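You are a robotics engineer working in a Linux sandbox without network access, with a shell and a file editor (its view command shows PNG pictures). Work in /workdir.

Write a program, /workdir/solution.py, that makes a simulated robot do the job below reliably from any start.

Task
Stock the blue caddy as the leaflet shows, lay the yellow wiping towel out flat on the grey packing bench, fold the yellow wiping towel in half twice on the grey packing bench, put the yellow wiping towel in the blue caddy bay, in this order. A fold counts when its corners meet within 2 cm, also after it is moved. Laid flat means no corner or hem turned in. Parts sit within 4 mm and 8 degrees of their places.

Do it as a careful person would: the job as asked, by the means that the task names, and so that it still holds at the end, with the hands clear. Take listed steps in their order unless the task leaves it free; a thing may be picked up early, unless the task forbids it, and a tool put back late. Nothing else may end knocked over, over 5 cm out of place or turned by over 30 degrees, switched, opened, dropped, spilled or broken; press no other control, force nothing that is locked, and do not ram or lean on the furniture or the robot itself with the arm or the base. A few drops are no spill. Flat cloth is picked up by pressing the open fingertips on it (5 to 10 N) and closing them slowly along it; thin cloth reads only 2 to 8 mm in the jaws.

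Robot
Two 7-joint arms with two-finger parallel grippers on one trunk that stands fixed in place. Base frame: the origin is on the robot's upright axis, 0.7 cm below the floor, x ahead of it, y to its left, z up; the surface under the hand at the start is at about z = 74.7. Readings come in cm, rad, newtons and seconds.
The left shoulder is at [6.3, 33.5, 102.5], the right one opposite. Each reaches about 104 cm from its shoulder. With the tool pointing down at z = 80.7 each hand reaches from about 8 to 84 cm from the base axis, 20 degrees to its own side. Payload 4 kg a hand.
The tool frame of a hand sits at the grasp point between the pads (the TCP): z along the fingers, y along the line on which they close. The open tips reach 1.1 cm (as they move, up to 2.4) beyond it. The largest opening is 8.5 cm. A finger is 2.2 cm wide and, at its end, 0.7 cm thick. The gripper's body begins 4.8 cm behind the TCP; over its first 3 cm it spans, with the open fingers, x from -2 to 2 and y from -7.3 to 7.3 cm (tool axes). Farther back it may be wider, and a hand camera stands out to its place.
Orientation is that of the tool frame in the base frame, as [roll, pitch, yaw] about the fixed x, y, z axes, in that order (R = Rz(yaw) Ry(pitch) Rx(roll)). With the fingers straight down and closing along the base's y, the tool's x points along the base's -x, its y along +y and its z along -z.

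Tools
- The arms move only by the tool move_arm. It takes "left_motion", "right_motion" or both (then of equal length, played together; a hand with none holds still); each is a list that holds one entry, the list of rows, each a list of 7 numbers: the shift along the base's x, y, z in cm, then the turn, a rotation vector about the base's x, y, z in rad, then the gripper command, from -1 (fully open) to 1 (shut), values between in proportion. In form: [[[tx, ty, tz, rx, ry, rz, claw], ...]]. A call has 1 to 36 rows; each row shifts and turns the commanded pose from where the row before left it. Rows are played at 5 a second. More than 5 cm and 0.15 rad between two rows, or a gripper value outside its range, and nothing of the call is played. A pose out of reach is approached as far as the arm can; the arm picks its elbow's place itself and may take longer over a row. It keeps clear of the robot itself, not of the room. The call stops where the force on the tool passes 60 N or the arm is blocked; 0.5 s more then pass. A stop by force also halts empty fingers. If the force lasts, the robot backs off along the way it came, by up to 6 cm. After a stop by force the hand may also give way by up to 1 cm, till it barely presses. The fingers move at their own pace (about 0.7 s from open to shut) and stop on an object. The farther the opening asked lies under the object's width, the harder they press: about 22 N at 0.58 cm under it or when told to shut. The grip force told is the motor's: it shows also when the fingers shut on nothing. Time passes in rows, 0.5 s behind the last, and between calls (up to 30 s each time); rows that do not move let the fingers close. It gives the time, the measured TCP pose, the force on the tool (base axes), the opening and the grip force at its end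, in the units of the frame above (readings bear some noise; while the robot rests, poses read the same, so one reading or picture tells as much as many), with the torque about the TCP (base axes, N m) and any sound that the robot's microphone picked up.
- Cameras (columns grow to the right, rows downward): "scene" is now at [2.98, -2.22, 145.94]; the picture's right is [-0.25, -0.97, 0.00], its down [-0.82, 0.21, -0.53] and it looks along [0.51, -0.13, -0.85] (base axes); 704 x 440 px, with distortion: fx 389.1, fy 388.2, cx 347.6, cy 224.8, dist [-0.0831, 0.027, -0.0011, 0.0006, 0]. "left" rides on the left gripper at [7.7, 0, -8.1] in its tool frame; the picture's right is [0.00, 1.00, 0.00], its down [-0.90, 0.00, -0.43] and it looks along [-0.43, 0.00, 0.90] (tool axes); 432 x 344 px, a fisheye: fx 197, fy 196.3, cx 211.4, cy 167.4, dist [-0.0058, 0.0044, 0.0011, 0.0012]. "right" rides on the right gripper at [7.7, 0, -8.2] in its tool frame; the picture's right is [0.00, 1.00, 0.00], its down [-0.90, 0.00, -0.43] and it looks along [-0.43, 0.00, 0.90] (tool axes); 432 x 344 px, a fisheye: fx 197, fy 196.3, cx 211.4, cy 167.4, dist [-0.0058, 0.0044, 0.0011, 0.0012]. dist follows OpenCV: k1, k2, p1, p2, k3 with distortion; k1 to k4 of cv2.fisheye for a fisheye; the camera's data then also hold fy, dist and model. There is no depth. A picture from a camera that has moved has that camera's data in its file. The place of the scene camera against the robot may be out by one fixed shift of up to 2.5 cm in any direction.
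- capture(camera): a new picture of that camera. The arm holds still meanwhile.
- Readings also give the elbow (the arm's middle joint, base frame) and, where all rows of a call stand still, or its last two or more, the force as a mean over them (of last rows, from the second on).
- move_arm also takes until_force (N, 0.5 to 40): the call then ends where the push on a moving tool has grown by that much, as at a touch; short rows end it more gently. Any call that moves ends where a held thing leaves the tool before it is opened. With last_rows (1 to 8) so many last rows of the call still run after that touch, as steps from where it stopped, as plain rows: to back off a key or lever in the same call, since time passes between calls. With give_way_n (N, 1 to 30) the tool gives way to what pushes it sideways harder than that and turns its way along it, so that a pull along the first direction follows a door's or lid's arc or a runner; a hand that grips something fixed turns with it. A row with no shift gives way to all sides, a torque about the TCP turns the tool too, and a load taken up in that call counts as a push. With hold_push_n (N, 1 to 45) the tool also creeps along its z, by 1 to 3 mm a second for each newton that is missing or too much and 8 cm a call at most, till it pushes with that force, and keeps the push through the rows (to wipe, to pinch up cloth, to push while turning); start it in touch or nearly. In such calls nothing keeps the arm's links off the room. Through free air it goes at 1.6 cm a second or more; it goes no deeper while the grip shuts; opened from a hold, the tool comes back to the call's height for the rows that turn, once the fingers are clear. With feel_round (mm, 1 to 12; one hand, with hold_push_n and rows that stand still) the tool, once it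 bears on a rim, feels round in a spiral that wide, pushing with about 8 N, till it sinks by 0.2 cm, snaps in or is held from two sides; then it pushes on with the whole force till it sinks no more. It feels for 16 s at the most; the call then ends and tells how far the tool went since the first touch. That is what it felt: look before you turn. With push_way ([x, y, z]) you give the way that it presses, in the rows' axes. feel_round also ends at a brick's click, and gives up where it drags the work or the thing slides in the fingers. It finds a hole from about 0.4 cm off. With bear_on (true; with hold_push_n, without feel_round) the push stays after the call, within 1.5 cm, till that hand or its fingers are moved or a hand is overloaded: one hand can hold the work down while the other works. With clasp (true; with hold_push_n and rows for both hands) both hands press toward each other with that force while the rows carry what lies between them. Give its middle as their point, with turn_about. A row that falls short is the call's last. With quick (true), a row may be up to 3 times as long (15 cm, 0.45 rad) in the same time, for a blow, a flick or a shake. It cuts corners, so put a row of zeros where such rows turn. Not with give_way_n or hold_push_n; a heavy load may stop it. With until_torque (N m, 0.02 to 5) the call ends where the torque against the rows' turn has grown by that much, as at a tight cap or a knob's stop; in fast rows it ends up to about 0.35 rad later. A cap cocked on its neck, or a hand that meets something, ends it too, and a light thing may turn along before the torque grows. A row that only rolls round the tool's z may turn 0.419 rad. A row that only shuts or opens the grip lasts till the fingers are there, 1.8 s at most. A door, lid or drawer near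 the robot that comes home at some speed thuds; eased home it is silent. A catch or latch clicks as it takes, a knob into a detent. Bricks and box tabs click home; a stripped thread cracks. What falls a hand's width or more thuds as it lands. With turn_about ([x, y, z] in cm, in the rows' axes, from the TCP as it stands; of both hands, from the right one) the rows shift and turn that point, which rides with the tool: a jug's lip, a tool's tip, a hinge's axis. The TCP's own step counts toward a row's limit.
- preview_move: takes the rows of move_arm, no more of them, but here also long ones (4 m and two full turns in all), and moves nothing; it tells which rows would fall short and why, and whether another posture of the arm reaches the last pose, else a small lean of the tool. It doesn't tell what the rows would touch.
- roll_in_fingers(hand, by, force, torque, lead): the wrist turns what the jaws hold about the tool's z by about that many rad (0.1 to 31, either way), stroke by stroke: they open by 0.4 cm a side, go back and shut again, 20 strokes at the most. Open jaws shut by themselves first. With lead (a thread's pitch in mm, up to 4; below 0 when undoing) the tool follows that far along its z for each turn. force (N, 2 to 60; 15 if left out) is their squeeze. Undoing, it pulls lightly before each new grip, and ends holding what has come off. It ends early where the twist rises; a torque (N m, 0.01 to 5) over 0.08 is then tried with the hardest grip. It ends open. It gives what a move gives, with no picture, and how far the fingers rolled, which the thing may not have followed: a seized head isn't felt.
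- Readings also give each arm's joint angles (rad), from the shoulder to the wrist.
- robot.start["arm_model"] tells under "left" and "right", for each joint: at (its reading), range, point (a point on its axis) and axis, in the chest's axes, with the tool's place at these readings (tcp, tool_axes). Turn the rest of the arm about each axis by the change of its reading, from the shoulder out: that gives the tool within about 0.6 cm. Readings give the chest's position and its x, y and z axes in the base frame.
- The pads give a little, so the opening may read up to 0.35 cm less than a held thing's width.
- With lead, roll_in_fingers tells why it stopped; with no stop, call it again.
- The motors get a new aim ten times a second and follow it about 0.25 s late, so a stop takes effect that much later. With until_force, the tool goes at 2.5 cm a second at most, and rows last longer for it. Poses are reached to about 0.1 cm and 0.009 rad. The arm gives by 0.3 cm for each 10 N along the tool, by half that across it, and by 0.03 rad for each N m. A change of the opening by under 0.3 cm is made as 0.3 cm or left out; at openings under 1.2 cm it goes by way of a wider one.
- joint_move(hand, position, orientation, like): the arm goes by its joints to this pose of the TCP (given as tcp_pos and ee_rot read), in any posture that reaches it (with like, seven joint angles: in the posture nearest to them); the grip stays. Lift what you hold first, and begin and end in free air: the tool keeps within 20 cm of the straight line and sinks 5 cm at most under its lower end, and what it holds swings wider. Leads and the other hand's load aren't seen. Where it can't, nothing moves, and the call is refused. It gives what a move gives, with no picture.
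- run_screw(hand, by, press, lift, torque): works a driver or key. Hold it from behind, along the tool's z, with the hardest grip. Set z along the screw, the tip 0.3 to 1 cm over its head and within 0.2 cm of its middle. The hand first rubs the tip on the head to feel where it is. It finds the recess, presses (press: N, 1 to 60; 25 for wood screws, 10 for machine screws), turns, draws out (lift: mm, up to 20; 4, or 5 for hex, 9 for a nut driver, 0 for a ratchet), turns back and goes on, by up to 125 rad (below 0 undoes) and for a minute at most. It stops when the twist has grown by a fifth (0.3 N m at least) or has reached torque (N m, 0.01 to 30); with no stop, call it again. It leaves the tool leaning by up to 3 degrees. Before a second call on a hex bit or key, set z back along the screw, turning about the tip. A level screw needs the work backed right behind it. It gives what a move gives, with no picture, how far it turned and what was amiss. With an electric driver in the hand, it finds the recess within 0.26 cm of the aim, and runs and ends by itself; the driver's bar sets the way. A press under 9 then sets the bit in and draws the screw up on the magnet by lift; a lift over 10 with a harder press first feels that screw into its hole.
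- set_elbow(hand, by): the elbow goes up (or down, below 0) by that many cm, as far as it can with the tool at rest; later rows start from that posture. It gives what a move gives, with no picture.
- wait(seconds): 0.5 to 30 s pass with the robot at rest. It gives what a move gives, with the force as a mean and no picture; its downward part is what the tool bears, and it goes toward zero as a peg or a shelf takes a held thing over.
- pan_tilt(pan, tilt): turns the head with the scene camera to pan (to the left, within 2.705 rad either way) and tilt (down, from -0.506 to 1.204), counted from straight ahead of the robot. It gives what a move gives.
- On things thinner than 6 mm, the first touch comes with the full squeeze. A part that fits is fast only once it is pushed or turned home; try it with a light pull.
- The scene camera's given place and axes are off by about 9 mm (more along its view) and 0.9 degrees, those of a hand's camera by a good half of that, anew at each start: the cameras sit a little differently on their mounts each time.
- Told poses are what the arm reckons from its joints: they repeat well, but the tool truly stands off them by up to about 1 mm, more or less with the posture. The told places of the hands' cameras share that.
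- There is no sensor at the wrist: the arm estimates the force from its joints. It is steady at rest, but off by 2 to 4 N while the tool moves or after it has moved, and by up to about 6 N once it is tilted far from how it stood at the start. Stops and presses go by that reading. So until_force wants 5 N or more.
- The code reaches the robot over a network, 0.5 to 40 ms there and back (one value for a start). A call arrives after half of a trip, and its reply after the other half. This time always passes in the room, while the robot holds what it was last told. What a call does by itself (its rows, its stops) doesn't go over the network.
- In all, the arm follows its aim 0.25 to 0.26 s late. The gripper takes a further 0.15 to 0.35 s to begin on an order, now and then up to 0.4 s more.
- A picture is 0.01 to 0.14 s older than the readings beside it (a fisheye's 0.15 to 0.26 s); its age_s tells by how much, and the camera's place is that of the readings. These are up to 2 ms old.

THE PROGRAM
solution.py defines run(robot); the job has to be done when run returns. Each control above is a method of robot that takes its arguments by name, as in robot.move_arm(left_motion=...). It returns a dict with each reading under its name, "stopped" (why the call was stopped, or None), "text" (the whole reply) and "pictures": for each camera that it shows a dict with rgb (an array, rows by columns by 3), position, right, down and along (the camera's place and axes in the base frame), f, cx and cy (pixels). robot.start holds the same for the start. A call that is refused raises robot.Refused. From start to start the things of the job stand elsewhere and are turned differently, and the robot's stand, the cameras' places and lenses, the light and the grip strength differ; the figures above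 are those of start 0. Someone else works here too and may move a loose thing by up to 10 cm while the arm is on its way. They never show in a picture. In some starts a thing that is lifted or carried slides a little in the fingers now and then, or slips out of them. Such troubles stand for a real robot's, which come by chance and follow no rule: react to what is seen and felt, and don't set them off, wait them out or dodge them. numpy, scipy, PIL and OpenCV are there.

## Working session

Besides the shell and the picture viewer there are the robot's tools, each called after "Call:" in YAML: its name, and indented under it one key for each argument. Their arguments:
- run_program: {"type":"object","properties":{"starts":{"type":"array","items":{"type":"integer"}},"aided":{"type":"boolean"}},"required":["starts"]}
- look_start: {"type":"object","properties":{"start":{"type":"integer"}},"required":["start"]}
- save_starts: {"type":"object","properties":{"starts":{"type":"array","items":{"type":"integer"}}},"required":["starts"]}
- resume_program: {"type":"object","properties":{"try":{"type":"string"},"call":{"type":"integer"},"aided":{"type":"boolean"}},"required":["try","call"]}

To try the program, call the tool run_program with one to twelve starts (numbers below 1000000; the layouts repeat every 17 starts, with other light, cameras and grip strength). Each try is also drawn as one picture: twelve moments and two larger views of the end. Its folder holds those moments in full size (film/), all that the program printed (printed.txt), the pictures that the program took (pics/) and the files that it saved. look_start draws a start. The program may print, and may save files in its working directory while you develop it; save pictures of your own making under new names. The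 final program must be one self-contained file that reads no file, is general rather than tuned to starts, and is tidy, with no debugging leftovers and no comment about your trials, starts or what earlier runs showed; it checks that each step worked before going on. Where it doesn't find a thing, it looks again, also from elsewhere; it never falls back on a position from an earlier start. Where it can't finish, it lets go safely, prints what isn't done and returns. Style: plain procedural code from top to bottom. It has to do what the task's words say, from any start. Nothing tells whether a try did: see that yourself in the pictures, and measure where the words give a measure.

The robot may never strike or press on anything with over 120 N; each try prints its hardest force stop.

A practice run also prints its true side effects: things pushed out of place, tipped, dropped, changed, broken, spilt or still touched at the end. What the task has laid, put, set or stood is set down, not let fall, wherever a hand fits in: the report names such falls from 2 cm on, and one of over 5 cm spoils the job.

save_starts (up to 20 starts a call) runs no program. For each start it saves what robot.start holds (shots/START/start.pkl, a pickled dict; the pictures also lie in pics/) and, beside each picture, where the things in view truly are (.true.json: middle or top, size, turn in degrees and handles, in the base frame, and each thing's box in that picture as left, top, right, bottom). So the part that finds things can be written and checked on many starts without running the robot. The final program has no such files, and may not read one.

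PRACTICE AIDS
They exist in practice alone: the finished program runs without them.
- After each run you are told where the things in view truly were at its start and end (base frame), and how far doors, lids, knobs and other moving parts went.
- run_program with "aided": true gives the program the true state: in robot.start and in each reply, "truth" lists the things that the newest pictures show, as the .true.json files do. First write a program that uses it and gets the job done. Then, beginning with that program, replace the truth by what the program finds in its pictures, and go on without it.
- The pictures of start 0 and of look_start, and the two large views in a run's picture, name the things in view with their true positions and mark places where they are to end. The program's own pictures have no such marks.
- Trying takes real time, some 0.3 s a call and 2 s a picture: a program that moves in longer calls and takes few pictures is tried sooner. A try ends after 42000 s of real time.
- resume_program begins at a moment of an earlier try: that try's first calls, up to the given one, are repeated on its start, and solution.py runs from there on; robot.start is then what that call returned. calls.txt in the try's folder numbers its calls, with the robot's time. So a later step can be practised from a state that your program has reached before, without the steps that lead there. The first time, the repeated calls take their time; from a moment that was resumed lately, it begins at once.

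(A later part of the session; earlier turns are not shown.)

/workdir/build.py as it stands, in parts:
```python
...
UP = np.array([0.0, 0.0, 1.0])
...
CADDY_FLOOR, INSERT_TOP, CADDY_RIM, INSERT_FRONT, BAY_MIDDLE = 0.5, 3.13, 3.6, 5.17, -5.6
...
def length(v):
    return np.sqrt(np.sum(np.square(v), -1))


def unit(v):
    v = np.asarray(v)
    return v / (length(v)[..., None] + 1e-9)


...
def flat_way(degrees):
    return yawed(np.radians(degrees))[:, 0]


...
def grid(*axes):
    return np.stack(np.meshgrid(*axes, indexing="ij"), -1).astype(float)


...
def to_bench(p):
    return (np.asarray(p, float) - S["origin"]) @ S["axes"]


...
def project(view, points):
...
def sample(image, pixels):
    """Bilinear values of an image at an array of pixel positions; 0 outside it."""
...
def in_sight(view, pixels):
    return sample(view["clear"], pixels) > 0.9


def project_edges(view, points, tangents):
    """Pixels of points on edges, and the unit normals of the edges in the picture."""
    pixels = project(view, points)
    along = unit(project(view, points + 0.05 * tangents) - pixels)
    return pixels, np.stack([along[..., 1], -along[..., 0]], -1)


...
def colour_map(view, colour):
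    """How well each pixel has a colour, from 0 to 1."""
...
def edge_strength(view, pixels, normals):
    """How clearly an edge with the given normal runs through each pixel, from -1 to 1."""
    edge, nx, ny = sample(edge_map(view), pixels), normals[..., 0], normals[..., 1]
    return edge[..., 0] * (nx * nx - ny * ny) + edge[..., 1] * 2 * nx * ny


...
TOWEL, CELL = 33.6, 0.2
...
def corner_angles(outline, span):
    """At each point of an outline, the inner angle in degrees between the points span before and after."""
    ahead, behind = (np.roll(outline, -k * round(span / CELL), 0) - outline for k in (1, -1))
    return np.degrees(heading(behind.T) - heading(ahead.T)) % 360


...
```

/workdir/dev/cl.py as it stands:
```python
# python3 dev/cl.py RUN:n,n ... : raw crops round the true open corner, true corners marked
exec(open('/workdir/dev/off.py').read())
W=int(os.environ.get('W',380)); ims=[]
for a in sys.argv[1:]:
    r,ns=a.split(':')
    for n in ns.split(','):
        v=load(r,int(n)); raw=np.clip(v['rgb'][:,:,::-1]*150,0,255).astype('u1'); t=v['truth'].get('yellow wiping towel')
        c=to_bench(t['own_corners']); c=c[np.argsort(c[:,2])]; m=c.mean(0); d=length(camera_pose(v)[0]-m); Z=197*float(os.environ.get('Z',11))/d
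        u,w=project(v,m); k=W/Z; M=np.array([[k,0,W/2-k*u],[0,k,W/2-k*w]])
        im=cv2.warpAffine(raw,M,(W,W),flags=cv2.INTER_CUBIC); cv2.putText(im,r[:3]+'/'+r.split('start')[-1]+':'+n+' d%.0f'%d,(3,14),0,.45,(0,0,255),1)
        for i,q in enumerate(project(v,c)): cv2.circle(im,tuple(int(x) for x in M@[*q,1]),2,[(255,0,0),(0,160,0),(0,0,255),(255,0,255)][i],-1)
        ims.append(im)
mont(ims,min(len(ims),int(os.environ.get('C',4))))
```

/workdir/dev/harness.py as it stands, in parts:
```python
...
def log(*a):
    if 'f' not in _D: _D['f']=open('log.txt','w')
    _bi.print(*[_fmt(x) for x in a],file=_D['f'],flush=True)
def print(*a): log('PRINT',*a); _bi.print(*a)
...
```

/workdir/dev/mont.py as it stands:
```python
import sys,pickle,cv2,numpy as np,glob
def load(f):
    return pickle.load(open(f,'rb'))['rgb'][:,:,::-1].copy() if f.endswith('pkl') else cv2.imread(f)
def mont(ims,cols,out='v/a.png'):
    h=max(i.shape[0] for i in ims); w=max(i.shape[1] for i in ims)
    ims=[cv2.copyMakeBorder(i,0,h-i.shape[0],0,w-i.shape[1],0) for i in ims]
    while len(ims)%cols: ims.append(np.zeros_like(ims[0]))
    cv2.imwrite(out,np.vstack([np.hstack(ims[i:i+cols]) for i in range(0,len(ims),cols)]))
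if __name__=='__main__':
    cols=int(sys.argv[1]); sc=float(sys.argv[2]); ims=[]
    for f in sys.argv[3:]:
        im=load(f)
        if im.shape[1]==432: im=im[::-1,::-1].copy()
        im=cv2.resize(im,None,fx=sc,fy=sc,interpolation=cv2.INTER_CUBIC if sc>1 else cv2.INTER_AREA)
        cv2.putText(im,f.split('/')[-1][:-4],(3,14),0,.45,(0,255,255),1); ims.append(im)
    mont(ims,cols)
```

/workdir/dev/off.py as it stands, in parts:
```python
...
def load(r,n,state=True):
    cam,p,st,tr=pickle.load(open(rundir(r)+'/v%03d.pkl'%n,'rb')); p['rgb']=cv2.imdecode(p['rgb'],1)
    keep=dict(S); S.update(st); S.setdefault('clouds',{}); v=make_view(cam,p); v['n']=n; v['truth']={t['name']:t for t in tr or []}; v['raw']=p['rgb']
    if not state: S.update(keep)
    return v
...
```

```bash
cd /workdir; grep "^RES [bBf]" runs/063_*/log.txt runs/061_*/log.txt runs/064_*/log.txt | sed 's/runs\///; s/_start/ /; s/\/log.txt:RES//'
```

```text
063 138 f1 far (0.8 0.3) near (0.8 1.0)
063 138 b92 est1.7 x(0.8 1.2 -0.3) y(0.3 0.2 -0.3) z(2.2) GAP 1.6
063 138 B96 est2.5 x(-0.1 -0.1 -2.5) y(0.2 0.3 0.8) z(2.6) GAP 2.6
063 138 B99 est2.0 x(-0.1 0.1 -1.9) y(0.2 0.3 0.9) z(2.6) GAP 2.1
063 138 B102 est1.8 x(0.0 0.5 -1.3) y(0.2 0.2 0.8) z(2.6) GAP 1.9
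063 140 f1 far (0.2 0.6) near (0.1 0.4)
063 140 b115 est1.8 x(0.3 0.8 -0.8) y(0.6 0.8 0.5) z(2.2) GAP 1.6
063 140 B119 est1.8 x(0.4 0.7 -0.8) y(0.5 0.3 -0.3) z(2.6) GAP 1.7
063 140 B122 est1.5 x(0.4 0.7 -0.4) y(0.5 0.3 -0.5) z(2.6) GAP 1.4
063 140 B125 est1.2 x(0.4 0.8 -0.0) y(0.4 0.2 -0.6) z(2.6) GAP 1.2
063 141 f1 far (0.1 1.1) near (0.0 0.2)
063 141 b94 est1.9 x(0.0 1.0 -0.7) y(1.0 1.1 0.9) z(2.0) GAP 1.7
063 141 b97 est3.4 x(0.1 1.0 -1.6) y(1.1 1.1 2.7) z(1.6) GAP 3.2
063 141 b100 est3.2 x(0.0 1.1 -1.5) y(1.0 1.1 2.6) z(1.6) GAP 3.0
063 141 b103 est3.1 x(0.1 1.1 -1.2) y(1.1 1.1 2.6) z(1.6) GAP 2.9
063 141 f1 far (0.4 1.0) near (0.7 0.4)
063 141 b129 est1.9 x(0.4 0.9 -0.8) y(1.0 1.3 1.0) z(2.1) GAP 1.7
063 141 b132 est1.8 x(0.4 0.9 -0.7) y(1.0 1.2 1.1) z(2.2) GAP 1.6
063 141 B136 est3.3 x(0.1 0.6 -2.7) y(1.1 1.1 1.5) z(2.5) GAP 3.3
063 141 B139 est2.4 x(0.1 0.6 -1.9) y(1.1 1.1 1.7) z(2.4) GAP 2.5
063 141 B142 est2.2 x(0.2 0.8 -1.6) y(1.2 1.2 1.7) z(2.5) GAP 2.4
063 141 B145 est2.1 x(0.1 0.8 -1.5) y(1.1 1.1 1.6) z(2.5) GAP 2.3
063 141 B148 est1.9 x(0.2 0.9 -1.0) y(1.2 1.1 1.5) z(2.6) GAP 1.9
063 142 f1 far (0.5 0.5) near (0.1 0.5)
063 142 b93 est1.7 x(0.5 1.1 -0.5) y(0.5 0.7 0.7) z(2.2) GAP 1.6
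063 142 B97 est1.7 x(0.3 0.8 -0.9) y(0.5 0.5 0.3) z(2.6) GAP 1.6
063 142 B100 est1.1 x(0.5 1.1 0.0) y(0.4 0.5 0.2) z(2.6) GAP 1.2
063 143 f1 far (0.7 0.7) near (0.8 0.3)
063 143 b122 est0.0 x(0.7 1.1 -1.4) y(0.7 0.5 -0.3) z(3.8) GAP 2.6
063 143 B126 est1.7 x(0.4 0.8 -1.7) y(0.6 0.2 -0.4) z(4.2) GAP 2.5
063 143 B129 est0.0 x(0.4 0.9 -1.4) y(0.6 0.3 -0.2) z(4.2) GAP 2.3
063 144 f1 far (0.5 0.6) near (0.3 0.4)
063 144 b101 est2.8 x(0.5 0.9 -1.2) y(0.6 0.9 0.1) z(3.6) GAP 2.2
063 144 b104 est2.7 x(0.4 1.0 -1.0) y(0.6 1.0 0.3) z(3.6) GAP 2.1
063 144 b107 est2.3 x(0.5 1.1 -1.1) y(0.6 0.9 0.4) z(3.6) GAP 2.2
063 144 b110 est2.1 x(0.6 1.1 -1.0) y(0.6 0.8 0.4) z(3.6) GAP 2.1
063 144 f1 far (0.8 0.7) near (0.2 0.6)
063 144 b133 est1.3 x(0.6 0.6 -0.5) y(0.8 1.0 0.4) z(2.1) GAP 1.2
063 144 B137 est1.4 x(0.5 0.7 -0.7) y(0.6 0.4 0.0) z(2.5) GAP 1.5
063 144 B140 est0.9 x(0.5 0.7 -0.0) y(0.6 0.4 -0.2) z(2.5) GAP 0.9
063 145 f1 far (0.5 0.8) near (0.1 0.3)
063 145 b105 est5.3 x(0.5 0.8 -7.3) y(0.8 0.5 -0.3) z(3.8) GAP 8.1
063 145 b108 est1.4 x(0.6 0.8 -0.2) y(0.8 0.5 -0.1) z(2.0) GAP 1.2
063 145 B112 est2.2 x(0.5 0.8 -1.1) y(0.5 0.2 -0.7) z(2.6) GAP 2.1
063 145 B115 est2.0 x(0.5 0.8 -0.7) y(0.5 0.2 -0.9) z(2.6) GAP 1.9
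063 145 B118 est1.9 x(0.5 0.8 -0.5) y(0.5 0.2 -1.0) z(2.6) GAP 1.8
063 145 B121 est1.8 x(0.5 0.9 -0.4) y(0.5 0.2 -1.0) z(2.6) GAP 1.8
063 145 B124 est1.7 x(0.6 0.9 -0.1) y(0.6 0.2 -1.1) z(2.6) GAP 1.8
063 146 f1 far (0.9 0.6) near (0.7 1.1)
063 146 b86 est2.8 x(0.9 1.4 -0.9) y(0.6 0.6 0.2) z(3.1) GAP 2.4
063 146 b89 est2.5 x(0.9 1.5 -0.5) y(0.7 0.6 0.3) z(3.1) GAP 2.1
063 146 b92 est2.4 x(1.0 1.5 -0.5) y(0.5 0.4 0.4) z(3.0) GAP 2.1
063 146 b95 est2.1 x(1.0 1.6 -0.4) y(0.5 0.3 0.6) z(3.0) GAP 2.0
063 146 f1 far (0.8 0.2) near (0.8 0.7)
063 146 b121 est2.6 x(0.9 1.6 -0.8) y(0.3 -0.5 -0.1) z(2.9) GAP 2.4
063 146 b124 est2.4 x(0.9 1.6 -0.4) y(0.3 -0.5 -0.1) z(2.8) GAP 2.0
063 146 b127 est2.3 x(0.8 1.5 -0.3) y(0.2 -0.6 0.2) z(2.6) GAP 1.9
063 146 b130 est2.2 x(0.9 1.5 -0.2) y(0.2 -0.6 0.4) z(2.6) GAP 2.0
063 146 f1 far (0.4 0.9) near (0.2 0.3)
063 146 b162 est1.7 x(0.3 0.9 -0.5) y(0.9 1.5 0.7) z(2.3) GAP 1.7
063 146 B166 est2.0 x(-0.1 0.2 -2.0) y(1.0 1.7 1.2) z(2.6) GAP 2.3
063 146 B169 est1.5 x(-0.2 0.3 -1.4) y(0.9 1.6 1.0) z(2.6) GAP 1.8
063 146 B172 est1.4 x(-0.1 0.4 -1.1) y(1.0 1.6 1.0) z(2.6) GAP 1.7
063 147 f1 far (0.5 0.7) near (0.5 0.5)
063 147 b104 est1.8 x(0.4 1.1 -0.5) y(0.6 0.9 0.3) z(2.2) GAP 1.7
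063 147 B108 est2.6 x(-0.1 0.2 -2.1) y(0.6 0.8 1.5) z(2.4) GAP 2.5
063 147 B111 est2.5 x(-0.1 0.3 -1.8) y(0.6 0.7 1.6) z(2.2) GAP 2.4
063 147 B114 est2.3 x(-0.1 0.4 -1.4) y(0.5 0.6 1.5) z(2.6) GAP 2.1
063 147 B117 est2.3 x(-0.0 0.4 -1.4) y(0.5 0.6 1.6) z(2.5) GAP 2.1
063 147 B120 est2.0 x(-0.1 0.4 -1.0) y(0.5 0.6 1.5) z(2.6) GAP 1.8
063 148 f1 far (0.6 0.6) near (0.3 0.3)
063 148 b89 est1.9 x(0.7 1.3 -0.3) y(0.7 1.4 0.7) z(2.2) GAP 1.9
063 148 b92 est1.8 x(0.6 1.4 -0.1) y(0.6 1.3 0.7) z(2.2) GAP 1.9
063 148 B96 est2.1 x(-0.1 0.6 -1.4) y(0.4 0.9 1.0) z(2.7) GAP 2.0
063 148 B99 est2.0 x(-0.1 0.7 -1.3) y(0.4 0.9 1.2) z(2.7) GAP 2.0
063 148 B102 est1.8 x(-0.1 0.8 -1.0) y(0.4 0.9 1.2) z(2.7) GAP 1.8
063 148 B105 est1.9 x(-0.1 0.8 -1.1) y(0.4 0.9 1.4) z(2.7) GAP 2.0
063 148 B108 est1.6 x(-0.1 0.9 -0.7) y(0.4 0.9 1.3) z(2.7) GAP 1.7
063 150 f1 far (0.4 0.8) near (0.2 0.2)
063 150 b89 est1.8 x(0.3 0.8 -0.7) y(0.9 0.7 0.5) z(2.2) GAP 1.6
063 150 B93 est1.7 x(0.3 0.8 -1.0) y(0.8 0.4 0.3) z(2.7) GAP 1.7
063 150 B96 est1.5 x(0.2 0.7 -0.8) y(0.8 0.4 0.4) z(2.6) GAP 1.5
063 150 B99 est0.8 x(0.3 0.8 0.0) y(0.8 0.4 0.2) z(2.6) GAP 0.9
061 128 f1 far (0.6 0.6) near (0.3 0.4)
061 128 b92 est1.4 x(0.6 1.0 0.0) y(0.7 0.9 0.3) z(2.0) GAP 1.3
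061 129 f1 far (0.2 0.5) near (0.3 0.2)
061 129 b92 est0.0 x(0.1 0.6 0.2) y(0.5 0.2 -0.5) z(2.3) GAP 1.0
061 130 f1 far (0.7 1.0) near (0.5 0.2)
061 130 b104 est1.6 x(0.8 0.9 -0.4) y(1.0 1.1 1.0) z(2.1) GAP 1.5
061 132 f1 far (0.5 0.7) near (0.4 0.1)
061 132 b89 est1.1 x(0.4 0.8 -0.2) y(0.7 0.4 0.4) z(2.1) GAP 1.0
061 133 f1 far (1.4 3.5) near (1.0 3.7)
061 133 b102 est3.0 x(1.6 1.0 0.4) y(3.3 3.8 1.6) z(4.9) GAP 3.9
061 133 b105 est2.9 x(1.8 1.2 0.5) y(3.3 3.8 1.7) z(4.9) GAP 4.0
061 133 b108 est2.4 x(2.5 2.2 1.1) y(2.9 3.3 2.4) z(4.3) GAP 4.0
061 133 b111 est2.4 x(2.6 2.3 1.2) y(2.8 3.2 2.3) z(4.3) GAP 3.9
061 133 f1 far (0.4 0.8) near (0.4 0.6)
061 133 b144 est1.6 x(0.3 0.7 -0.6) y(0.9 0.7 -0.0) z(2.1) GAP 1.5
061 134 f1 far (0.6 0.6) near (0.7 1.0)
061 134 b103 est2.0 x(0.7 0.8 -1.3) y(0.6 1.1 0.3) z(3.6) GAP 2.2
061 134 b106 est1.8 x(0.7 0.9 -1.1) y(0.6 1.0 0.6) z(3.6) GAP 2.0
061 135 f1 far (0.8 1.1) near (0.7 0.2)
061 135 b101 est3.4 x(0.8 0.9 -1.2) y(1.0 1.1 0.4) z(3.7) GAP 2.2
061 135 b104 est3.2 x(0.7 0.8 -1.0) y(1.0 1.2 0.6) z(3.8) GAP 1.9
061 135 b107 est3.1 x(1.0 1.1 -0.8) y(0.8 0.9 0.8) z(3.8) GAP 1.9
061 135 b110 est3.0 x(1.0 1.1 -0.7) y(0.8 0.9 0.9) z(3.8) GAP 1.8
061 135 f1 far (1.4 0.4) near (1.1 1.3)
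061 135 b133 est1.5 x(1.4 1.5 0.3) y(0.4 0.7 0.1) z(2.5) GAP 1.7
061 136 f1 far (0.8 2.0) near (0.8 1.6)
061 136 b97 est2.6 x(0.6 1.4 -0.4) y(2.0 1.5 -0.0) z(2.7) GAP 2.4
061 136 b100 est2.3 x(0.7 1.5 -0.2) y(2.0 1.4 0.3) z(2.5) GAP 2.1
061 136 b103 est2.3 x(1.2 1.8 -0.2) y(1.7 1.1 0.5) z(2.5) GAP 2.1
061 136 b106 est2.0 x(1.2 1.7 -0.1) y(1.7 1.1 0.7) z(2.6) GAP 2.1
061 137 f1 far (1.4 0.5) near (1.4 1.3)
061 137 b92 est1.6 x(1.3 0.8 0.0) y(0.4 0.7 -0.3) z(2.8) GAP 1.4
061 139 f1 far (0.9 1.0) near (0.8 0.7)
061 139 b89 est1.8 x(0.9 0.8 -0.7) y(0.9 0.8 0.7) z(2.9) GAP 1.6
064 143 b4 est2.6 x(0.7 1.1 -1.4) y(0.7 0.5 -0.3) z(3.8) GAP 2.6
064 143 b7 est1.5 x(0.7 1.2 -0.5) y(0.7 0.5 0.2) z(3.4) GAP 1.7
064 143 b10 est1.7 x(0.8 1.4 -0.4) y(0.7 0.5 0.4) z(3.0) GAP 1.8
064 143 b13 est2.0 x(0.7 1.4 -0.6) y(0.8 0.5 0.6) z(3.0) GAP 2.0
```

```bash
cd /workdir; python3 dev/cl.py 063_start143:122,126,129 061_start129:92 064_start143:4,7 063_start144:101 063_start146:86; ls dev/*.py | tr '\n' ' '; grep -l layer_corners dev/*.py
```

```text
dev/base0.py dev/bb.py dev/cl.py dev/common.py dev/d1.py dev/d10.py dev/d2.py dev/d20.py dev/d21.py dev/d22.py dev/d3.py dev/d4.py dev/d5.py dev/d6.py dev/d7.py dev/d8.py dev/d9.py dev/e1.py dev/e10.py dev/e11.py dev/e12.py dev/e13.py dev/e14.py dev/e15.py dev/e16.py dev/e17.py dev/e18.py dev/e19.py dev/e2.py dev/e20.py dev/e21.py dev/e22.py dev/e23.py dev/e24.py dev/e25.py dev/e26.py dev/e27.py dev/e28.py dev/e29.py dev/e3.py dev/e30.py dev/e31.py dev/e32.py dev/e33.py dev/e34.py dev/e35.py dev/e4.py dev/e5.py dev/e6.py dev/e7.py dev/e8.py dev/e9.py dev/ed.py dev/fit_caddy_geometry.py dev/fm.py dev/harness.py dev/hv.py dev/kin0.py dev/lib0.py dev/mont.py dev/off.py dev/ov.py dev/p7_old.py dev/p8_old.py dev/p8c_midfold.py dev/prep.py dev/pv.py dev/pv2.py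 dev/raw.py dev/sum.py dev/tops.py dev/tp.py dev/traces.py dev/tt.py dev/tv.py dev/wv.py dev/e18.py
```

View /workdir/v/a.png

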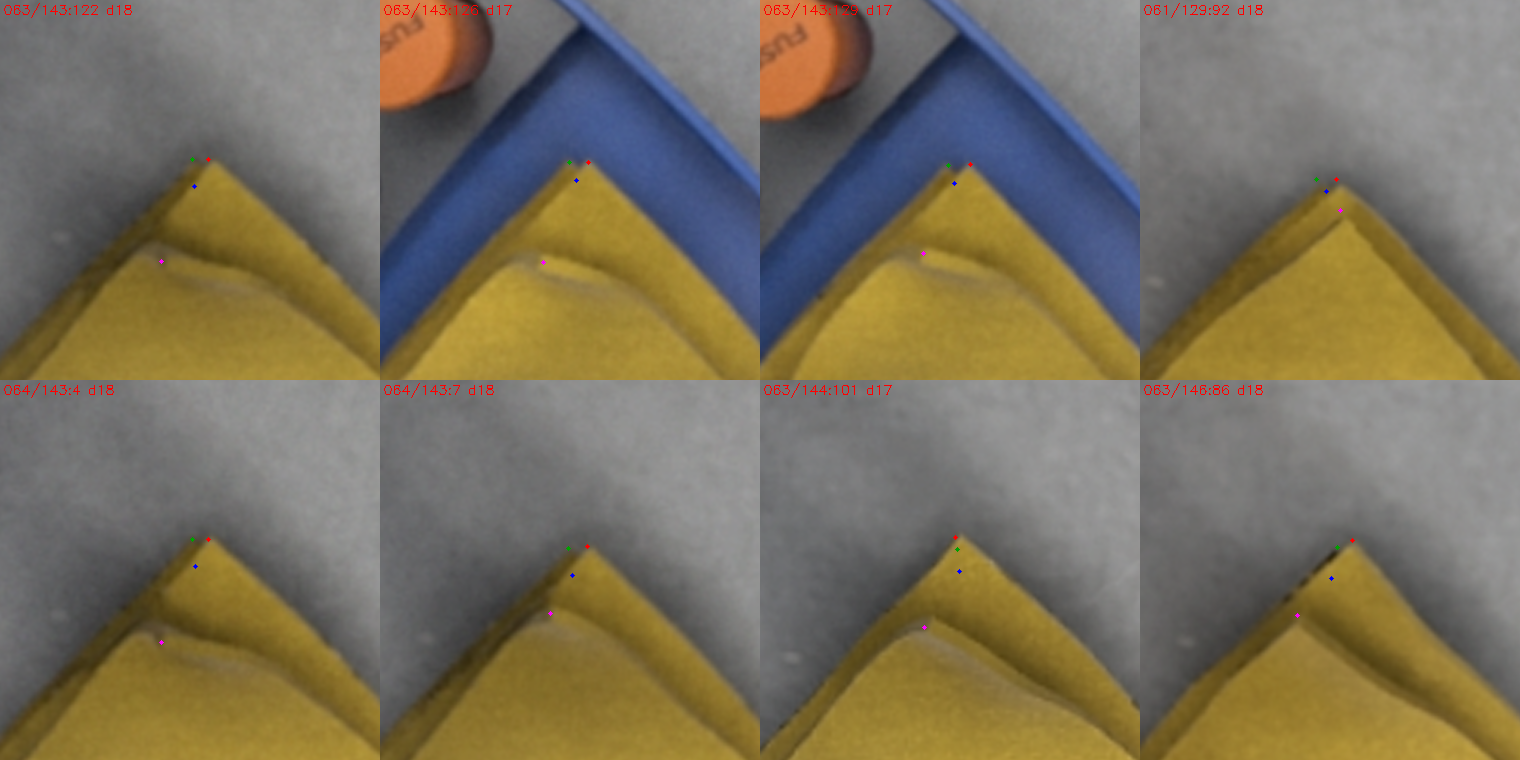

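```bash
cd /workdir; cat dev/e18.py; cat src/p3_cam.py
```

```text
# estimated against true corner gap on CLOSE views
__name__='x'; exec(open('/workdir/dev/e17.py').read())
for d,n,bay,Q in cases(sys.argv[1:]):
    v=load(d,n); pts=layer_corners(v,Q[3]+(2.0+.5*bay)*UP,unit([Q[0]-Q[3],Q[2]-Q[3]]))
    c=to_bench(v['truth']['yellow wiping towel']['own_corners'])[:,:2]
    print(d[9:]+':%d %.1f/%.1f'%(n,length(pts[:,None]-pts).max(),length(c[:,None]-c).max()),end='  ')
# ----------------------------------------------------------------- cameras

def make_view(camera, picture):
    """A picture with its colours scaled to the grey of the room, and its lens."""
    rgb = picture["rgb"].astype(np.float32) + 4.0
    view = {key: picture[key] for key in ("f", "fy", "cx", "cy")}
    view.update(camera=camera, dist=[float(k) for k in picture["dist"]],
                told_position=np.array(picture["position"], float),
                told_axes=np.array([picture[key] for key in ("right", "down", "along")], float))
    view["clear"] = unobstructed(view, rgb.shape[:2])
    pixels = cv2.blur(rgb, (5, 5))[view["clear"] > 0][::7]
    grey = np.ones(3)
    for limit in (0.25, 0.15):
        scaled = pixels / grey
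        plain = pixels[np.ptp(scaled, axis=1) < limit * scaled.max(1)]
        if len(plain) > 50:
            grey = np.median(plain[plain[:, 1] >= np.percentile(plain[:, 1], 40)], 0)
    view["rgb"] = rgb / grey.astype(np.float32)
    return view


def look(camera):
    return make_view(camera, S["robot"].capture(camera=camera)["pictures"][camera])


def camera_pose(view):
    """Place and axes (rows) in the bench frame, corrected for the camera's mount."""
    mount = S["mount"][view["camera"]]
    position = view["told_position"] + mount[:3] @ view["told_axes"]
    return to_bench(position), turn(mount[3:]) @ view["told_axes"] @ S["axes"]


def project(view, points):
    position, axes = camera_pose(view)
    points = np.asarray(points)
    kind = np.float32 if points.dtype == np.float32 else float
    c = (points - position.astype(kind)) @ axes.T.astype(kind)
    x, y, z = c[..., 0], c[..., 1], c[..., 2]
    k = view["dist"]
    if view["camera"] == "scene":
        z = np.maximum(z, 1.0)
        x, y = x / z, y / z
        r2 = x * x + y * y
        scale = 1 + r2 * (k[0] + r2 * (k[1] + r2 * k[4]))
        x, y = (x * scale + 2 * k[2] * x * y + k[3] * (r2 + 2 * x * x),
                y * scale + 2 * k[3] * x * y + k[2] * (r2 + 2 * y * y))
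    else:
        r = np.sqrt(x * x + y * y) + 1e-6
        t = np.arctan2(r, z)
        t2 = t * t
        scale = t * (1 + t2 * (k[0] + t2 * (k[1] + t2 * (k[2] + t2 * k[3])))) / r
        x, y = x * scale, y * scale
    return np.stack([view["cx"] + view["f"] * x, view["cy"] + view["fy"] * y], -1)


def sample(image, pixels):
    """Bilinear values of an image at an array of pixel positions; 0 outside it."""
    flat = pixels.reshape(-1, 2).astype(np.float32)
    padded = np.zeros((len(flat) // 1024 * 1024 + 1024, 2), np.float32)
    padded[:len(flat)] = np.clip(flat, -9, 9999)
    values = cv2.remap(image, padded.reshape(-1, 1024, 2), None, cv2.INTER_LINEAR)
    values = values.reshape((-1,) + image.shape[2:])[:len(flat)]
    return values.reshape(pixels.shape[:-1] + image.shape[2:])


def unobstructed(view, shape):
    """1 where the picture shows neither the lens's rim nor one of the hands or arms."""
    clear = np.zeros(shape, np.uint8)
    clear[3:-3, 3:-3] = 1
    if view["camera"] != "scene":
        rows, columns = np.indices(shape)
        clear[np.hypot(columns - view["cx"], rows - view["cy"]) > 207] = 0
    position, axes = camera_pose(view)
    for hand in HANDS:
        p, R = pose(hand)
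        blocks = hand_blocks(opening(hand))
        for block in blocks[:FINGER_BLOCKS] if hand == view["camera"] else blocks:
            corners = p + block @ R.T
            if np.min(unit(corners - position) @ axes[2]) > -0.3:
                pixels = project(view, (corners[:, None] + corners[None]).reshape(-1, 3) / 2)
                cv2.fillConvexPoly(clear, cv2.convexHull(np.clip(pixels, -3000, 3000).astype(np.int32)), 0)
        joints = arm_frames(hand, joint_angles(hand))[2]
        for middle in np.linspace(joints[:-1], joints[1:], 8).reshape(-1, 3) if view["camera"] == "scene" else ():
            if unit(middle - position) @ axes[2] > 0.4:
                outline = middle + ARM_RADIUS * circle(12) @ np.linalg.svd([middle - position])[2][1:]
                cv2.fillConvexPoly(clear, np.clip(project(view, outline), -3000, 3000).astype(np.int32), 0)
    return cv2.erode(clear, np.ones((7, 7), np.uint8)).astype(np.float32)


def in_sight(view, pixels):
    return sample(view["clear"], pixels) > 0.9


def project_edges(view, points, tangents):
    """Pixels of points on edges, and the unit normals of the edges in the picture."""
    pixels = project(view, points)
    along = unit(project(view, points + 0.05 * tangents) - pixels)
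    return pixels, np.stack([along[..., 1], -along[..., 0]], -1)


def edge_offsets(view, pixels, normals, reach):
    """How far along each normal the nearest strong edge lies, and its strength."""
    steps = np.arange(-reach - 1.5, reach + 1.6, 0.5)
    line = pixels[:, None] + steps[:, None] * normals[:, None]
    side = normals[:, None, ::-1] * [1, -1]
    profile = np.sqrt(sum(sample(view["rgb"], line + k * side) for k in (-1, 0, 1)) / 3)
    slope = length(profile[:, 4:] - profile[:, :-4])
    steps = steps[2:-2]
    peak = (slope[:, 1:-1] >= slope[:, :-2]) & (slope[:, 1:-1] > slope[:, 2:])
    merit = peak * np.sqrt(slope[:, 1:-1]) * np.exp(-0.5 * (steps[1:-1] / reach) ** 2)
    rows, best = np.arange(len(pixels)), merit.argmax(1) + 1
    before, at, after = slope[rows, best - 1], slope[rows, best], slope[rows, best + 1]
    shift = np.clip((before - after) / (2 * (before - 2 * at + after) - 1e-9), -0.5, 0.5)
    return steps[best] + 0.5 * shift, at * peak[rows, best - 1]


def fit_edges(views, edges, spread, reaches):
    """Fit parameters, starting from zero, so that a model's edges lie on the pictures'.

    edges(parameters, view) gives pixels, normals and which of them can be seen;
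    spread is how far each parameter is expected to be from zero.  Returns the
    parameters, their standard errors and the share of edge points that matched.
    """
    spread = np.asarray(spread, float)
    x = np.zeros(len(spread))
    for reach in reaches:
        slopes, offsets, strengths = [], [], []
        for view in views:
            pixels, normals, seen = edges(x * spread, view)
            seen = seen & in_sight(view, pixels)
            moved = [edges((x + 0.01 * e) * spread, view)[0] for e in np.eye(len(x))]
            slopes.append(np.sum((np.array(moved) - pixels) * normals, -1).T[seen] / 0.01)
            offset, strength = edge_offsets(view, pixels[seen], normals[seen], reach)
            offsets.append(offset)
            strengths.append(np.clip(strength / 0.08, 0, 1) ** 2)
        slope, offset, strength = np.vstack(slopes), np.hstack(offsets), np.hstack(strengths)
        step = np.zeros(len(x))
        for scale in reach * vec(1.0, 0.6, 0.4, 0.25, 0.2):
            weight = strength / (1 + ((offset - slope @ step) / scale) ** 2) ** 2
            information = slope.T @ (weight[:, None] * slope) + np.eye(len(x))
            step = np.linalg.solve(information, slope.T @ (weight * offset) - x)
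        x += step
    matched = np.sum((np.abs(offset - slope @ step) < 0.7) & (strength > 0.1)) / (len(offset) + 5)
    return x * spread, np.sqrt(np.diag(np.linalg.inv(information))) * spread, matched


def colour_map(view, colour):
    """How well each pixel has a colour, from 0 to 1."""
    if colour not in view:
        red, red_spread, green, green_spread, darkest, brightest = COLOURS[colour]
        rgb = cv2.GaussianBlur(view["rgb"], (0, 0), 0.9)
        share, bright = rgb / rgb.sum(-1, keepdims=True), rgb.max(-1)
        off = ((share[..., 0] - red) / red_spread) ** 2 + ((share[..., 1] - green) / green_spread) ** 2
        off += ((bright - np.clip(bright, darkest, brightest)) / 0.08) ** 2
        view[colour] = 1 / (1 + (off / 2) ** 3)
    return view[colour]


def edge_map(view):
    """Per pixel, the direction of the edge there (as a doubled angle), long where it is distinct."""
    if "edges" not in view:
        smooth = cv2.GaussianBlur(np.sqrt(view["rgb"]), (0, 0), 0.9)
        dy, dx = np.gradient(smooth, axis=(0, 1))
        tensor = np.stack([dx * dx - dy * dy, 2 * dx * dy, dx * dx + dy * dy], -1).sum(2)
        tensor = cv2.GaussianBlur(tensor, (0, 0), 0.9)
        floor = 4 * np.median(tensor[..., 2][view["clear"] > 0]) + 1e-4
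        view["edges"] = (tensor[..., :2] / (tensor[..., 2:] + floor)).astype(np.float32)
    return view["edges"]


def edge_strength(view, pixels, normals):
    """How clearly an edge with the given normal runs through each pixel, from -1 to 1."""
    edge, nx, ny = sample(edge_map(view), pixels), normals[..., 0], normals[..., 1]
    return edge[..., 0] * (nx * nx - ny * ny) + edge[..., 1] * 2 * nx * ny


def colour_at(views, points, colour):
    """How well the views agree that points have a colour, and how many of them see each."""
    total = count = 0
    for view in views:
        pixels = project(view, points.astype(np.float32))
        seen = in_sight(view, pixels)
        total, count = total + seen * sample(colour_map(view, colour), pixels), count + seen
    return (total / np.maximum(count, 1)).astype(np.float32), count
```

```bash
cd /workdir; cat > dev/e36.py <<'E'
# benchmark of layer_corners on all CLOSE views; cached
exec(open('/workdir/dev/off.py').read())
import re
def cases(runs):
    out=[]
    for d in sorted(sum([glob.glob('/workdir/runs/'+r+'*') for r in runs],[])):
        Q=None
        for l in open(d+'/log.txt'):
            if l.startswith('QUAD'): Q=np.array([[float(a),float(b),0] for a,b in re.findall(r'\((\S+) (\S+)\)',l)])
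            m=re.match(r'RES ([bB])(\d+) est(\S+)',l)
            if m:
                deg=-90 if m[1]=='B' else 0
                q=np.roll(Q,-np.argmin((Q+np.roll(Q,-1,0))@flat_way(deg)),0)
                out.append((os.path.basename(d),int(m[2]),m[1]=='B',q,float(m[3])))
    return out
def bench(fn,runs=('060','061','063','064'),show=.45):
    errs=[]
    for d,n,bay,Q,est in cases(runs):
        v=load(d,n); pts=fn(v,Q[3]+(2.0+CADDY_FLOOR*bay)*UP,unit([Q[0]-Q[3],Q[2]-Q[3]]))
        c=to_bench(v['truth']['yellow wiping towel']['own_corners']); z=c[:,2].max()-CADDY_FLOOR*bay; c=c[:,:2]
        e,t=length(pts[:,None]-pts).max(),length(c[:,None]-c).max(); errs.append(e-t)
        if abs(e-t)>show and min(e,t)<2.4: print('%s:%d %.1f/%.1f z%.1f'%(d,n,e,t,z),end=' | ')
    errs=np.array(errs); print('\n',len(errs),'median',np.median(errs),'mad',np.median(abs(errs-np.median(errs))))
if __name__=='__main__': bench(layer_corners)
E
time python3 dev/e36.py
```

```text
060_start116:96 1.5/2.6 z1.7 | 060_start116:99 0.9/3.1 z1.5 | 060_start118:92 3.1/2.4 z3.7 | 060_start118:95 3.0/2.1 z3.8 | 060_start119:96 0.8/1.4 z2.0 | 060_start121:146 1.0/2.6 z2.1 | 060_start122:108 2.1/2.8 z2.5 | 060_start127:96 6.3/1.5 z2.0 | 061_start133:108 2.4/4.0 z4.3 | 061_start135:101 3.5/2.2 z3.7 | 061_start135:104 3.2/1.9 z3.8 | 061_start135:107 3.2/1.9 z3.8 | 061_start135:110 2.9/1.8 z3.8 | 063_start143:122 0.0/2.6 z3.8 | 063_start143:126 1.7/2.5 z3.7 | 063_start143:129 1.7/2.3 z3.7 | 063_start144:101 2.8/2.2 z3.6 | 064_start143:4 0.0/2.6 z3.8 | 
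 140 median 0.03209219965264143 mad 0.13637336732836697
real	0m9.700s
user	0m8.387s
sys	0m0.605s
```

```bash
cd /workdir; cat > dev/e37.py <<'E'
__name__='x'; exec(open('/workdir/dev/e36.py').read())
def make(bends,cap=0.4,w=0.02):
  def lc(view, corner, axes):
    cell, hems = 0.05, []
    plane = corner + grid(*[np.arange(-3, 8, cell)] * 2) @ axes
    pixels = project(view, plane)
    hidden = ~in_sight(view, pixels)
    cloth = ((sample(colour_map(view, "towel"), pixels) > 0.5) | hidden).astype(np.uint8)
    for k, bend in itertools.product((0,1), bends):
        edge = edge_strength(view, *project_edges(view, plane, axes[k] - bend * axes[1 - k])) * ~hidden * cv2.dilate(cloth, np.ones((7, 7)))
        edge = cv2.dilate(cv2.blur(np.moveaxis(edge, k, 0), (1, 9)), np.ones((1, 5)))
        run = np.mean([np.roll(edge, (-n, round(bend * n)), (0, 1)) for n in range(50)], 0)
        hems.append(np.moveaxis(run, 0, k))
    hems=np.reshape(hems,(2,len(bends))+cloth.shape).max(1)
    merit = np.minimum(np.minimum(*hems), cap) * (length(plane - corner) < 6.5) + w * plane @ axes.sum(0)
    cells = np.vstack(cv2.findContours(cloth, cv2.RETR_EXTERNAL, cv2.CHAIN_APPROX_NONE)[0] or [[[(0, 0)]]])[:, 0]
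    outline = plane[cells[:, 1], cells[:, 0]]
    tips = (corner_angles(outline, 0.5 * CELL / cell) < 135) & (length(outline - corner) < 5)
    tips &= (cells.min(1) > 0) & ~hidden[cells[:, 1], cells[:, 0]]
    return np.vstack([outline[tips], plane.reshape(-1, 3)[merit.argmax()] - 0.25 * axes.sum(0)])
  return lc
for b in ((0,),(0,.3),(0,.45),(0,.3,.6)):
    print(b); bench(make(b))
E
time python3 dev/e37.py
```

```text
(0,)
060_start116:96 1.5/2.6 z1.7 | 060_start116:99 0.9/3.1 z1.5 | 060_start118:92 3.1/2.4 z3.7 | 060_start118:95 3.0/2.1 z3.8 | 060_start119:96 0.8/1.4 z2.0 | 060_start121:146 1.0/2.6 z2.1 | 060_start122:108 2.1/2.8 z2.5 | 061_start133:108 2.4/4.0 z4.3 | 061_start135:101 3.5/2.2 z3.7 | 061_start135:104 3.2/1.9 z3.8 | 061_start135:107 3.2/1.9 z3.8 | 061_start135:110 2.9/1.8 z3.8 | 063_start143:122 0.0/2.6 z3.8 | 063_start143:126 1.7/2.5 z3.7 | 063_start143:129 1.7/2.3 z3.7 | 063_start144:101 2.8/2.2 z3.6 | 064_start143:4 0.0/2.6 z3.8 | 
 140 median 0.03209219965264143 mad 0.13401033360175552
(0, 0.3)
060_start116:89 2.2/1.6 z2.1 | 060_start116:96 1.5/2.6 z1.7 | 060_start116:99 1.2/3.1 z1.5 | 060_start117:117 1.9/1.3 z2.1 | 060_start117:133 1.9/1.5 z2.5 | 060_start118:92 3.6/2.4 z3.7 | 060_start118:95 3.4/2.1 z3.8 | 060_start118:115 2.6/2.1 z3.0 | 060_start119:89 1.5/0.9 z2.0 | 060_start121:139 2.1/1.4 z2.3 | 060_start121:146 1.5/2.6 z2.1 | 060_start122:89 2.3/1.8 z2.9 | 060_start122:108 2.1/2.8 z2.5 | 060_start123:105 2.2/1.5 z2.3 | 060_start125:91 2.1/1.4 z2.2 | 060_start126:108 2.3/1.8 z2.1 | 060_start127:89 1.9/1.3 z2.1 | 060_start127:93 2.1/1.7 z2.1 | 060_start127:96 6.3/1.5 z2.0 | 061_start128:92 1.8/1.3 z2.0 | 061_start129:92 1.5/1.0 z2.3 | 061_start130:104 2.1/1.5 z2.1 | 061_start132:89 1.5/1.0 z2.1 | 061_start133:144 2.1/1.5 z2.1 | 061_start134:103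 3.2/2.2 z3.6 | 061_start134:106 3.1/2.0 z3.6 | 061_start135:101 3.8/2.2 z3.7 | 061_start135:104 3.5/1.9 z3.8 | 061_start135:107 3.5/1.9 z3.8 | 061_start135:110 3.4/1.8 z3.8 | 061_start136:97 3.1/2.4 z2.7 | 061_start136:100 2.7/2.1 z2.5 | 061_start136:103 2.7/2.1 z2.5 | 061_start137:92 2.1/1.4 z2.8 | 061_start139:89 2.3/1.6 z2.9 | 063_start138:92 2.1/1.6 z2.2 | 063_start140:115 2.3/1.6 z2.2 | 063_start141:94 2.2/1.7 z2.0 | 063_start141:129 2.3/1.7 z2.1 | 063_start141:132 2.2/1.6 z2.2 | 063_start142:93 2.1/1.6 z2.2 | 063_start143:122 0.0/2.6 z3.8 | 063_start144:101 3.3/2.2 z3.6 | 063_start144:104 3.2/2.1 z3.6 | 063_start144:107 3.3/2.2 z3.6 | 063_start144:110 3.2/2.1 z3.6 | 063_start144:133 1.8/1.2 z2.1 | 063_start145:108 1.8/1.2 z2.0 | 063_start145:112 2.6/2.1 z2.1 | 063_start146:89 2.9/2.1 z3.1 | 063_start146:92 2.8/2.1 z3.0 | 063_start146:95 2.6/2.0 z3.0 | 063_start146:121 3.0/2.4 z2.9 | 063_start146:124 2.7/2.0 z2.8 | 063_start146:127 2.5/1.9 z2.6 | 063_start146:162 2.2/1.7 z2.3 | 063_start147:104 2.2/1.7 z2.2 | 063_start150:89 2.2/1.6 z2.2 | 064_start143:4 0.0/2.6 z3.8 | 
 140 median 0.3626474784027065 mad 0.19094563805039344
(0, 0.45)
060_start116:96 1.6/2.6 z1.7 | 060_start116:99 1.3/3.1 z1.5 | 060_start118:92 3.7/2.4 z3.7 | 060_start118:95 3.6/2.1 z3.8 | 060_start118:115 2.8/2.1 z3.0 | 060_start118:118 2.5/2.0 z2.8 | 060_start118:121 2.4/1.8 z2.7 | 060_start119:89 1.4/0.9 z2.0 | 060_start121:139 1.9/1.4 z2.3 | 060_start121:146 1.5/2.6 z2.1 | 060_start122:89 2.4/1.8 z2.9 | 060_start122:92 2.1/1.6 z2.9 | 060_start122:108 2.2/2.8 z2.5 | 060_start123:105 2.1/1.5 z2.3 | 060_start125:91 2.1/1.4 z2.2 | 060_start127:96 6.2/1.5 z2.0 | 061_start129:92 1.5/1.0 z2.3 | 061_start130:104 2.1/1.5 z2.1 | 061_start133:144 2.0/1.5 z2.1 | 061_start134:103 3.4/2.2 z3.6 | 061_start134:106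 3.3/2.0 z3.6 | 061_start135:101 4.0/2.2 z3.7 | 061_start135:104 3.6/1.9 z3.8 | 061_start135:107 3.6/1.9 z3.8 | 061_start135:110 3.6/1.8 z3.8 | 061_start136:97 3.0/2.4 z2.7 | 061_start136:100 2.8/2.1 z2.5 | 061_start136:103 2.7/2.1 z2.5 | 061_start137:92 2.2/1.4 z2.8 | 061_start139:89 2.4/1.6 z2.9 | 063_start138:92 2.2/1.6 z2.2 | 063_start140:115 2.1/1.6 z2.2 | 063_start141:129 2.2/1.7 z2.1 | 063_start141:132 2.1/1.6 z2.2 | 063_start142:93 2.1/1.6 z2.2 | 063_start143:122 0.0/2.6 z3.8 | 063_start143:129 3.1/2.3 z3.7 | 063_start144:101 3.4/2.2 z3.6 | 063_start144:104 3.2/2.1 z3.6 | 063_start144:107 3.2/2.2 z3.6 | 063_start144:110 3.3/2.1 z3.6 | 063_start144:133 1.8/1.2 z2.1 | 063_start145:108 1.7/1.2 z2.0 | 063_start146:89 3.0/2.1 z3.1 | 063_start146:92 3.0/2.1 z3.0 | 063_start146:95 2.7/2.0 z3.0 | 063_start146:121 3.1/2.4 z2.9 | 063_start146:124 2.8/2.0 z2.8 | 063_start146:127 2.6/1.9 z2.6 | 063_start146:130 2.5/2.0 z2.6 | 063_start146:162 2.3/1.7 z2.3 | 063_start147:104 2.1/1.7 z2.2 | 063_start150:89 2.2/1.6 z2.2 | 064_start143:4 0.0/2.6 z3.8 | 064_start143:7 2.3/1.7 z3.4 | 
 140 median 0.277492961140675 mad 0.22059345488019755
(0, 0.3, 0.6)
060_start116:89 2.2/1.6 z2.1 | 060_start116:96 1.5/2.6 z1.7 | 060_start116:99 1.2/3.1 z1.5 | 060_start117:117 1.9/1.3 z2.1 | 060_start117:133 1.9/1.5 z2.5 | 060_start118:92 3.7/2.4 z3.7 | 060_start118:95 3.6/2.1 z3.8 | 060_start118:115 3.0/2.1 z3.0 | 060_start118:118 2.6/2.0 z2.8 | 060_start119:89 1.5/0.9 z2.0 | 060_start121:139 2.1/1.4 z2.3 | 060_start121:146 1.5/2.6 z2.1 | 060_start122:89 2.4/1.8 z2.9 | 060_start122:92 2.1/1.6 z2.9 | 060_start123:105 2.2/1.5 z2.3 | 060_start125:91 2.1/1.4 z2.2 | 060_start126:108 2.3/1.8 z2.1 | 060_start127:89 1.9/1.3 z2.1 | 060_start127:93 2.1/1.7 z2.1 | 060_start127:96 6.3/1.5 z2.0 | 061_start128:92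 1.8/1.3 z2.0 | 061_start129:92 1.5/1.0 z2.3 | 061_start130:104 2.1/1.5 z2.1 | 061_start132:89 1.5/1.0 z2.1 | 061_start133:144 2.1/1.5 z2.1 | 061_start134:103 3.6/2.2 z3.6 | 061_start134:106 3.3/2.0 z3.6 | 061_start135:101 3.9/2.2 z3.7 | 061_start135:104 3.7/1.9 z3.8 | 061_start135:107 3.7/1.9 z3.8 | 061_start135:110 3.6/1.8 z3.8 | 061_start136:97 3.1/2.4 z2.7 | 061_start136:100 2.7/2.1 z2.5 | 061_start136:103 2.7/2.1 z2.5 | 061_start137:92 2.1/1.4 z2.8 | 061_start139:89 2.3/1.6 z2.9 | 063_start138:92 2.1/1.6 z2.2 | 063_start140:115 2.3/1.6 z2.2 | 063_start141:94 2.2/1.7 z2.0 | 063_start141:129 2.3/1.7 z2.1 | 063_start141:132 2.2/1.6 z2.2 | 063_start142:93 2.1/1.6 z2.2 | 063_start143:122 0.0/2.6 z3.8 | 063_start143:129 3.2/2.3 z3.7 | 063_start144:101 3.5/2.2 z3.6 | 063_start144:104 3.3/2.1 z3.6 | 063_start144:107 3.3/2.2 z3.6 | 063_start144:110 3.2/2.1 z3.6 | 063_start144:133 1.8/1.2 z2.1 | 063_start145:108 1.8/1.2 z2.0 | 063_start145:112 2.6/2.1 z2.1 | 063_start146:89 2.9/2.1 z3.1 | 063_start146:92 2.8/2.1 z3.0 | 063_start146:95 2.6/2.0 z3.0 | 063_start146:121 3.2/2.4 z2.9 | 063_start146:124 2.7/2.0 z2.8 | 063_start146:127 2.5/1.9 z2.6 | 063_start146:162 2.2/1.7 z2.3 | 063_start147:104 2.2/1.7 z2.2 | 063_start150:89 2.2/1.6 z2.2 | 064_start143:4 0.0/2.6 z3.8 | 064_start143:7 2.6/1.7 z3.4 | 
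 140 median 0.3885137992356311 mad 0.1965886823509445
real	0m49.274s
user	0m48.092s
sys	0m0.444s
```

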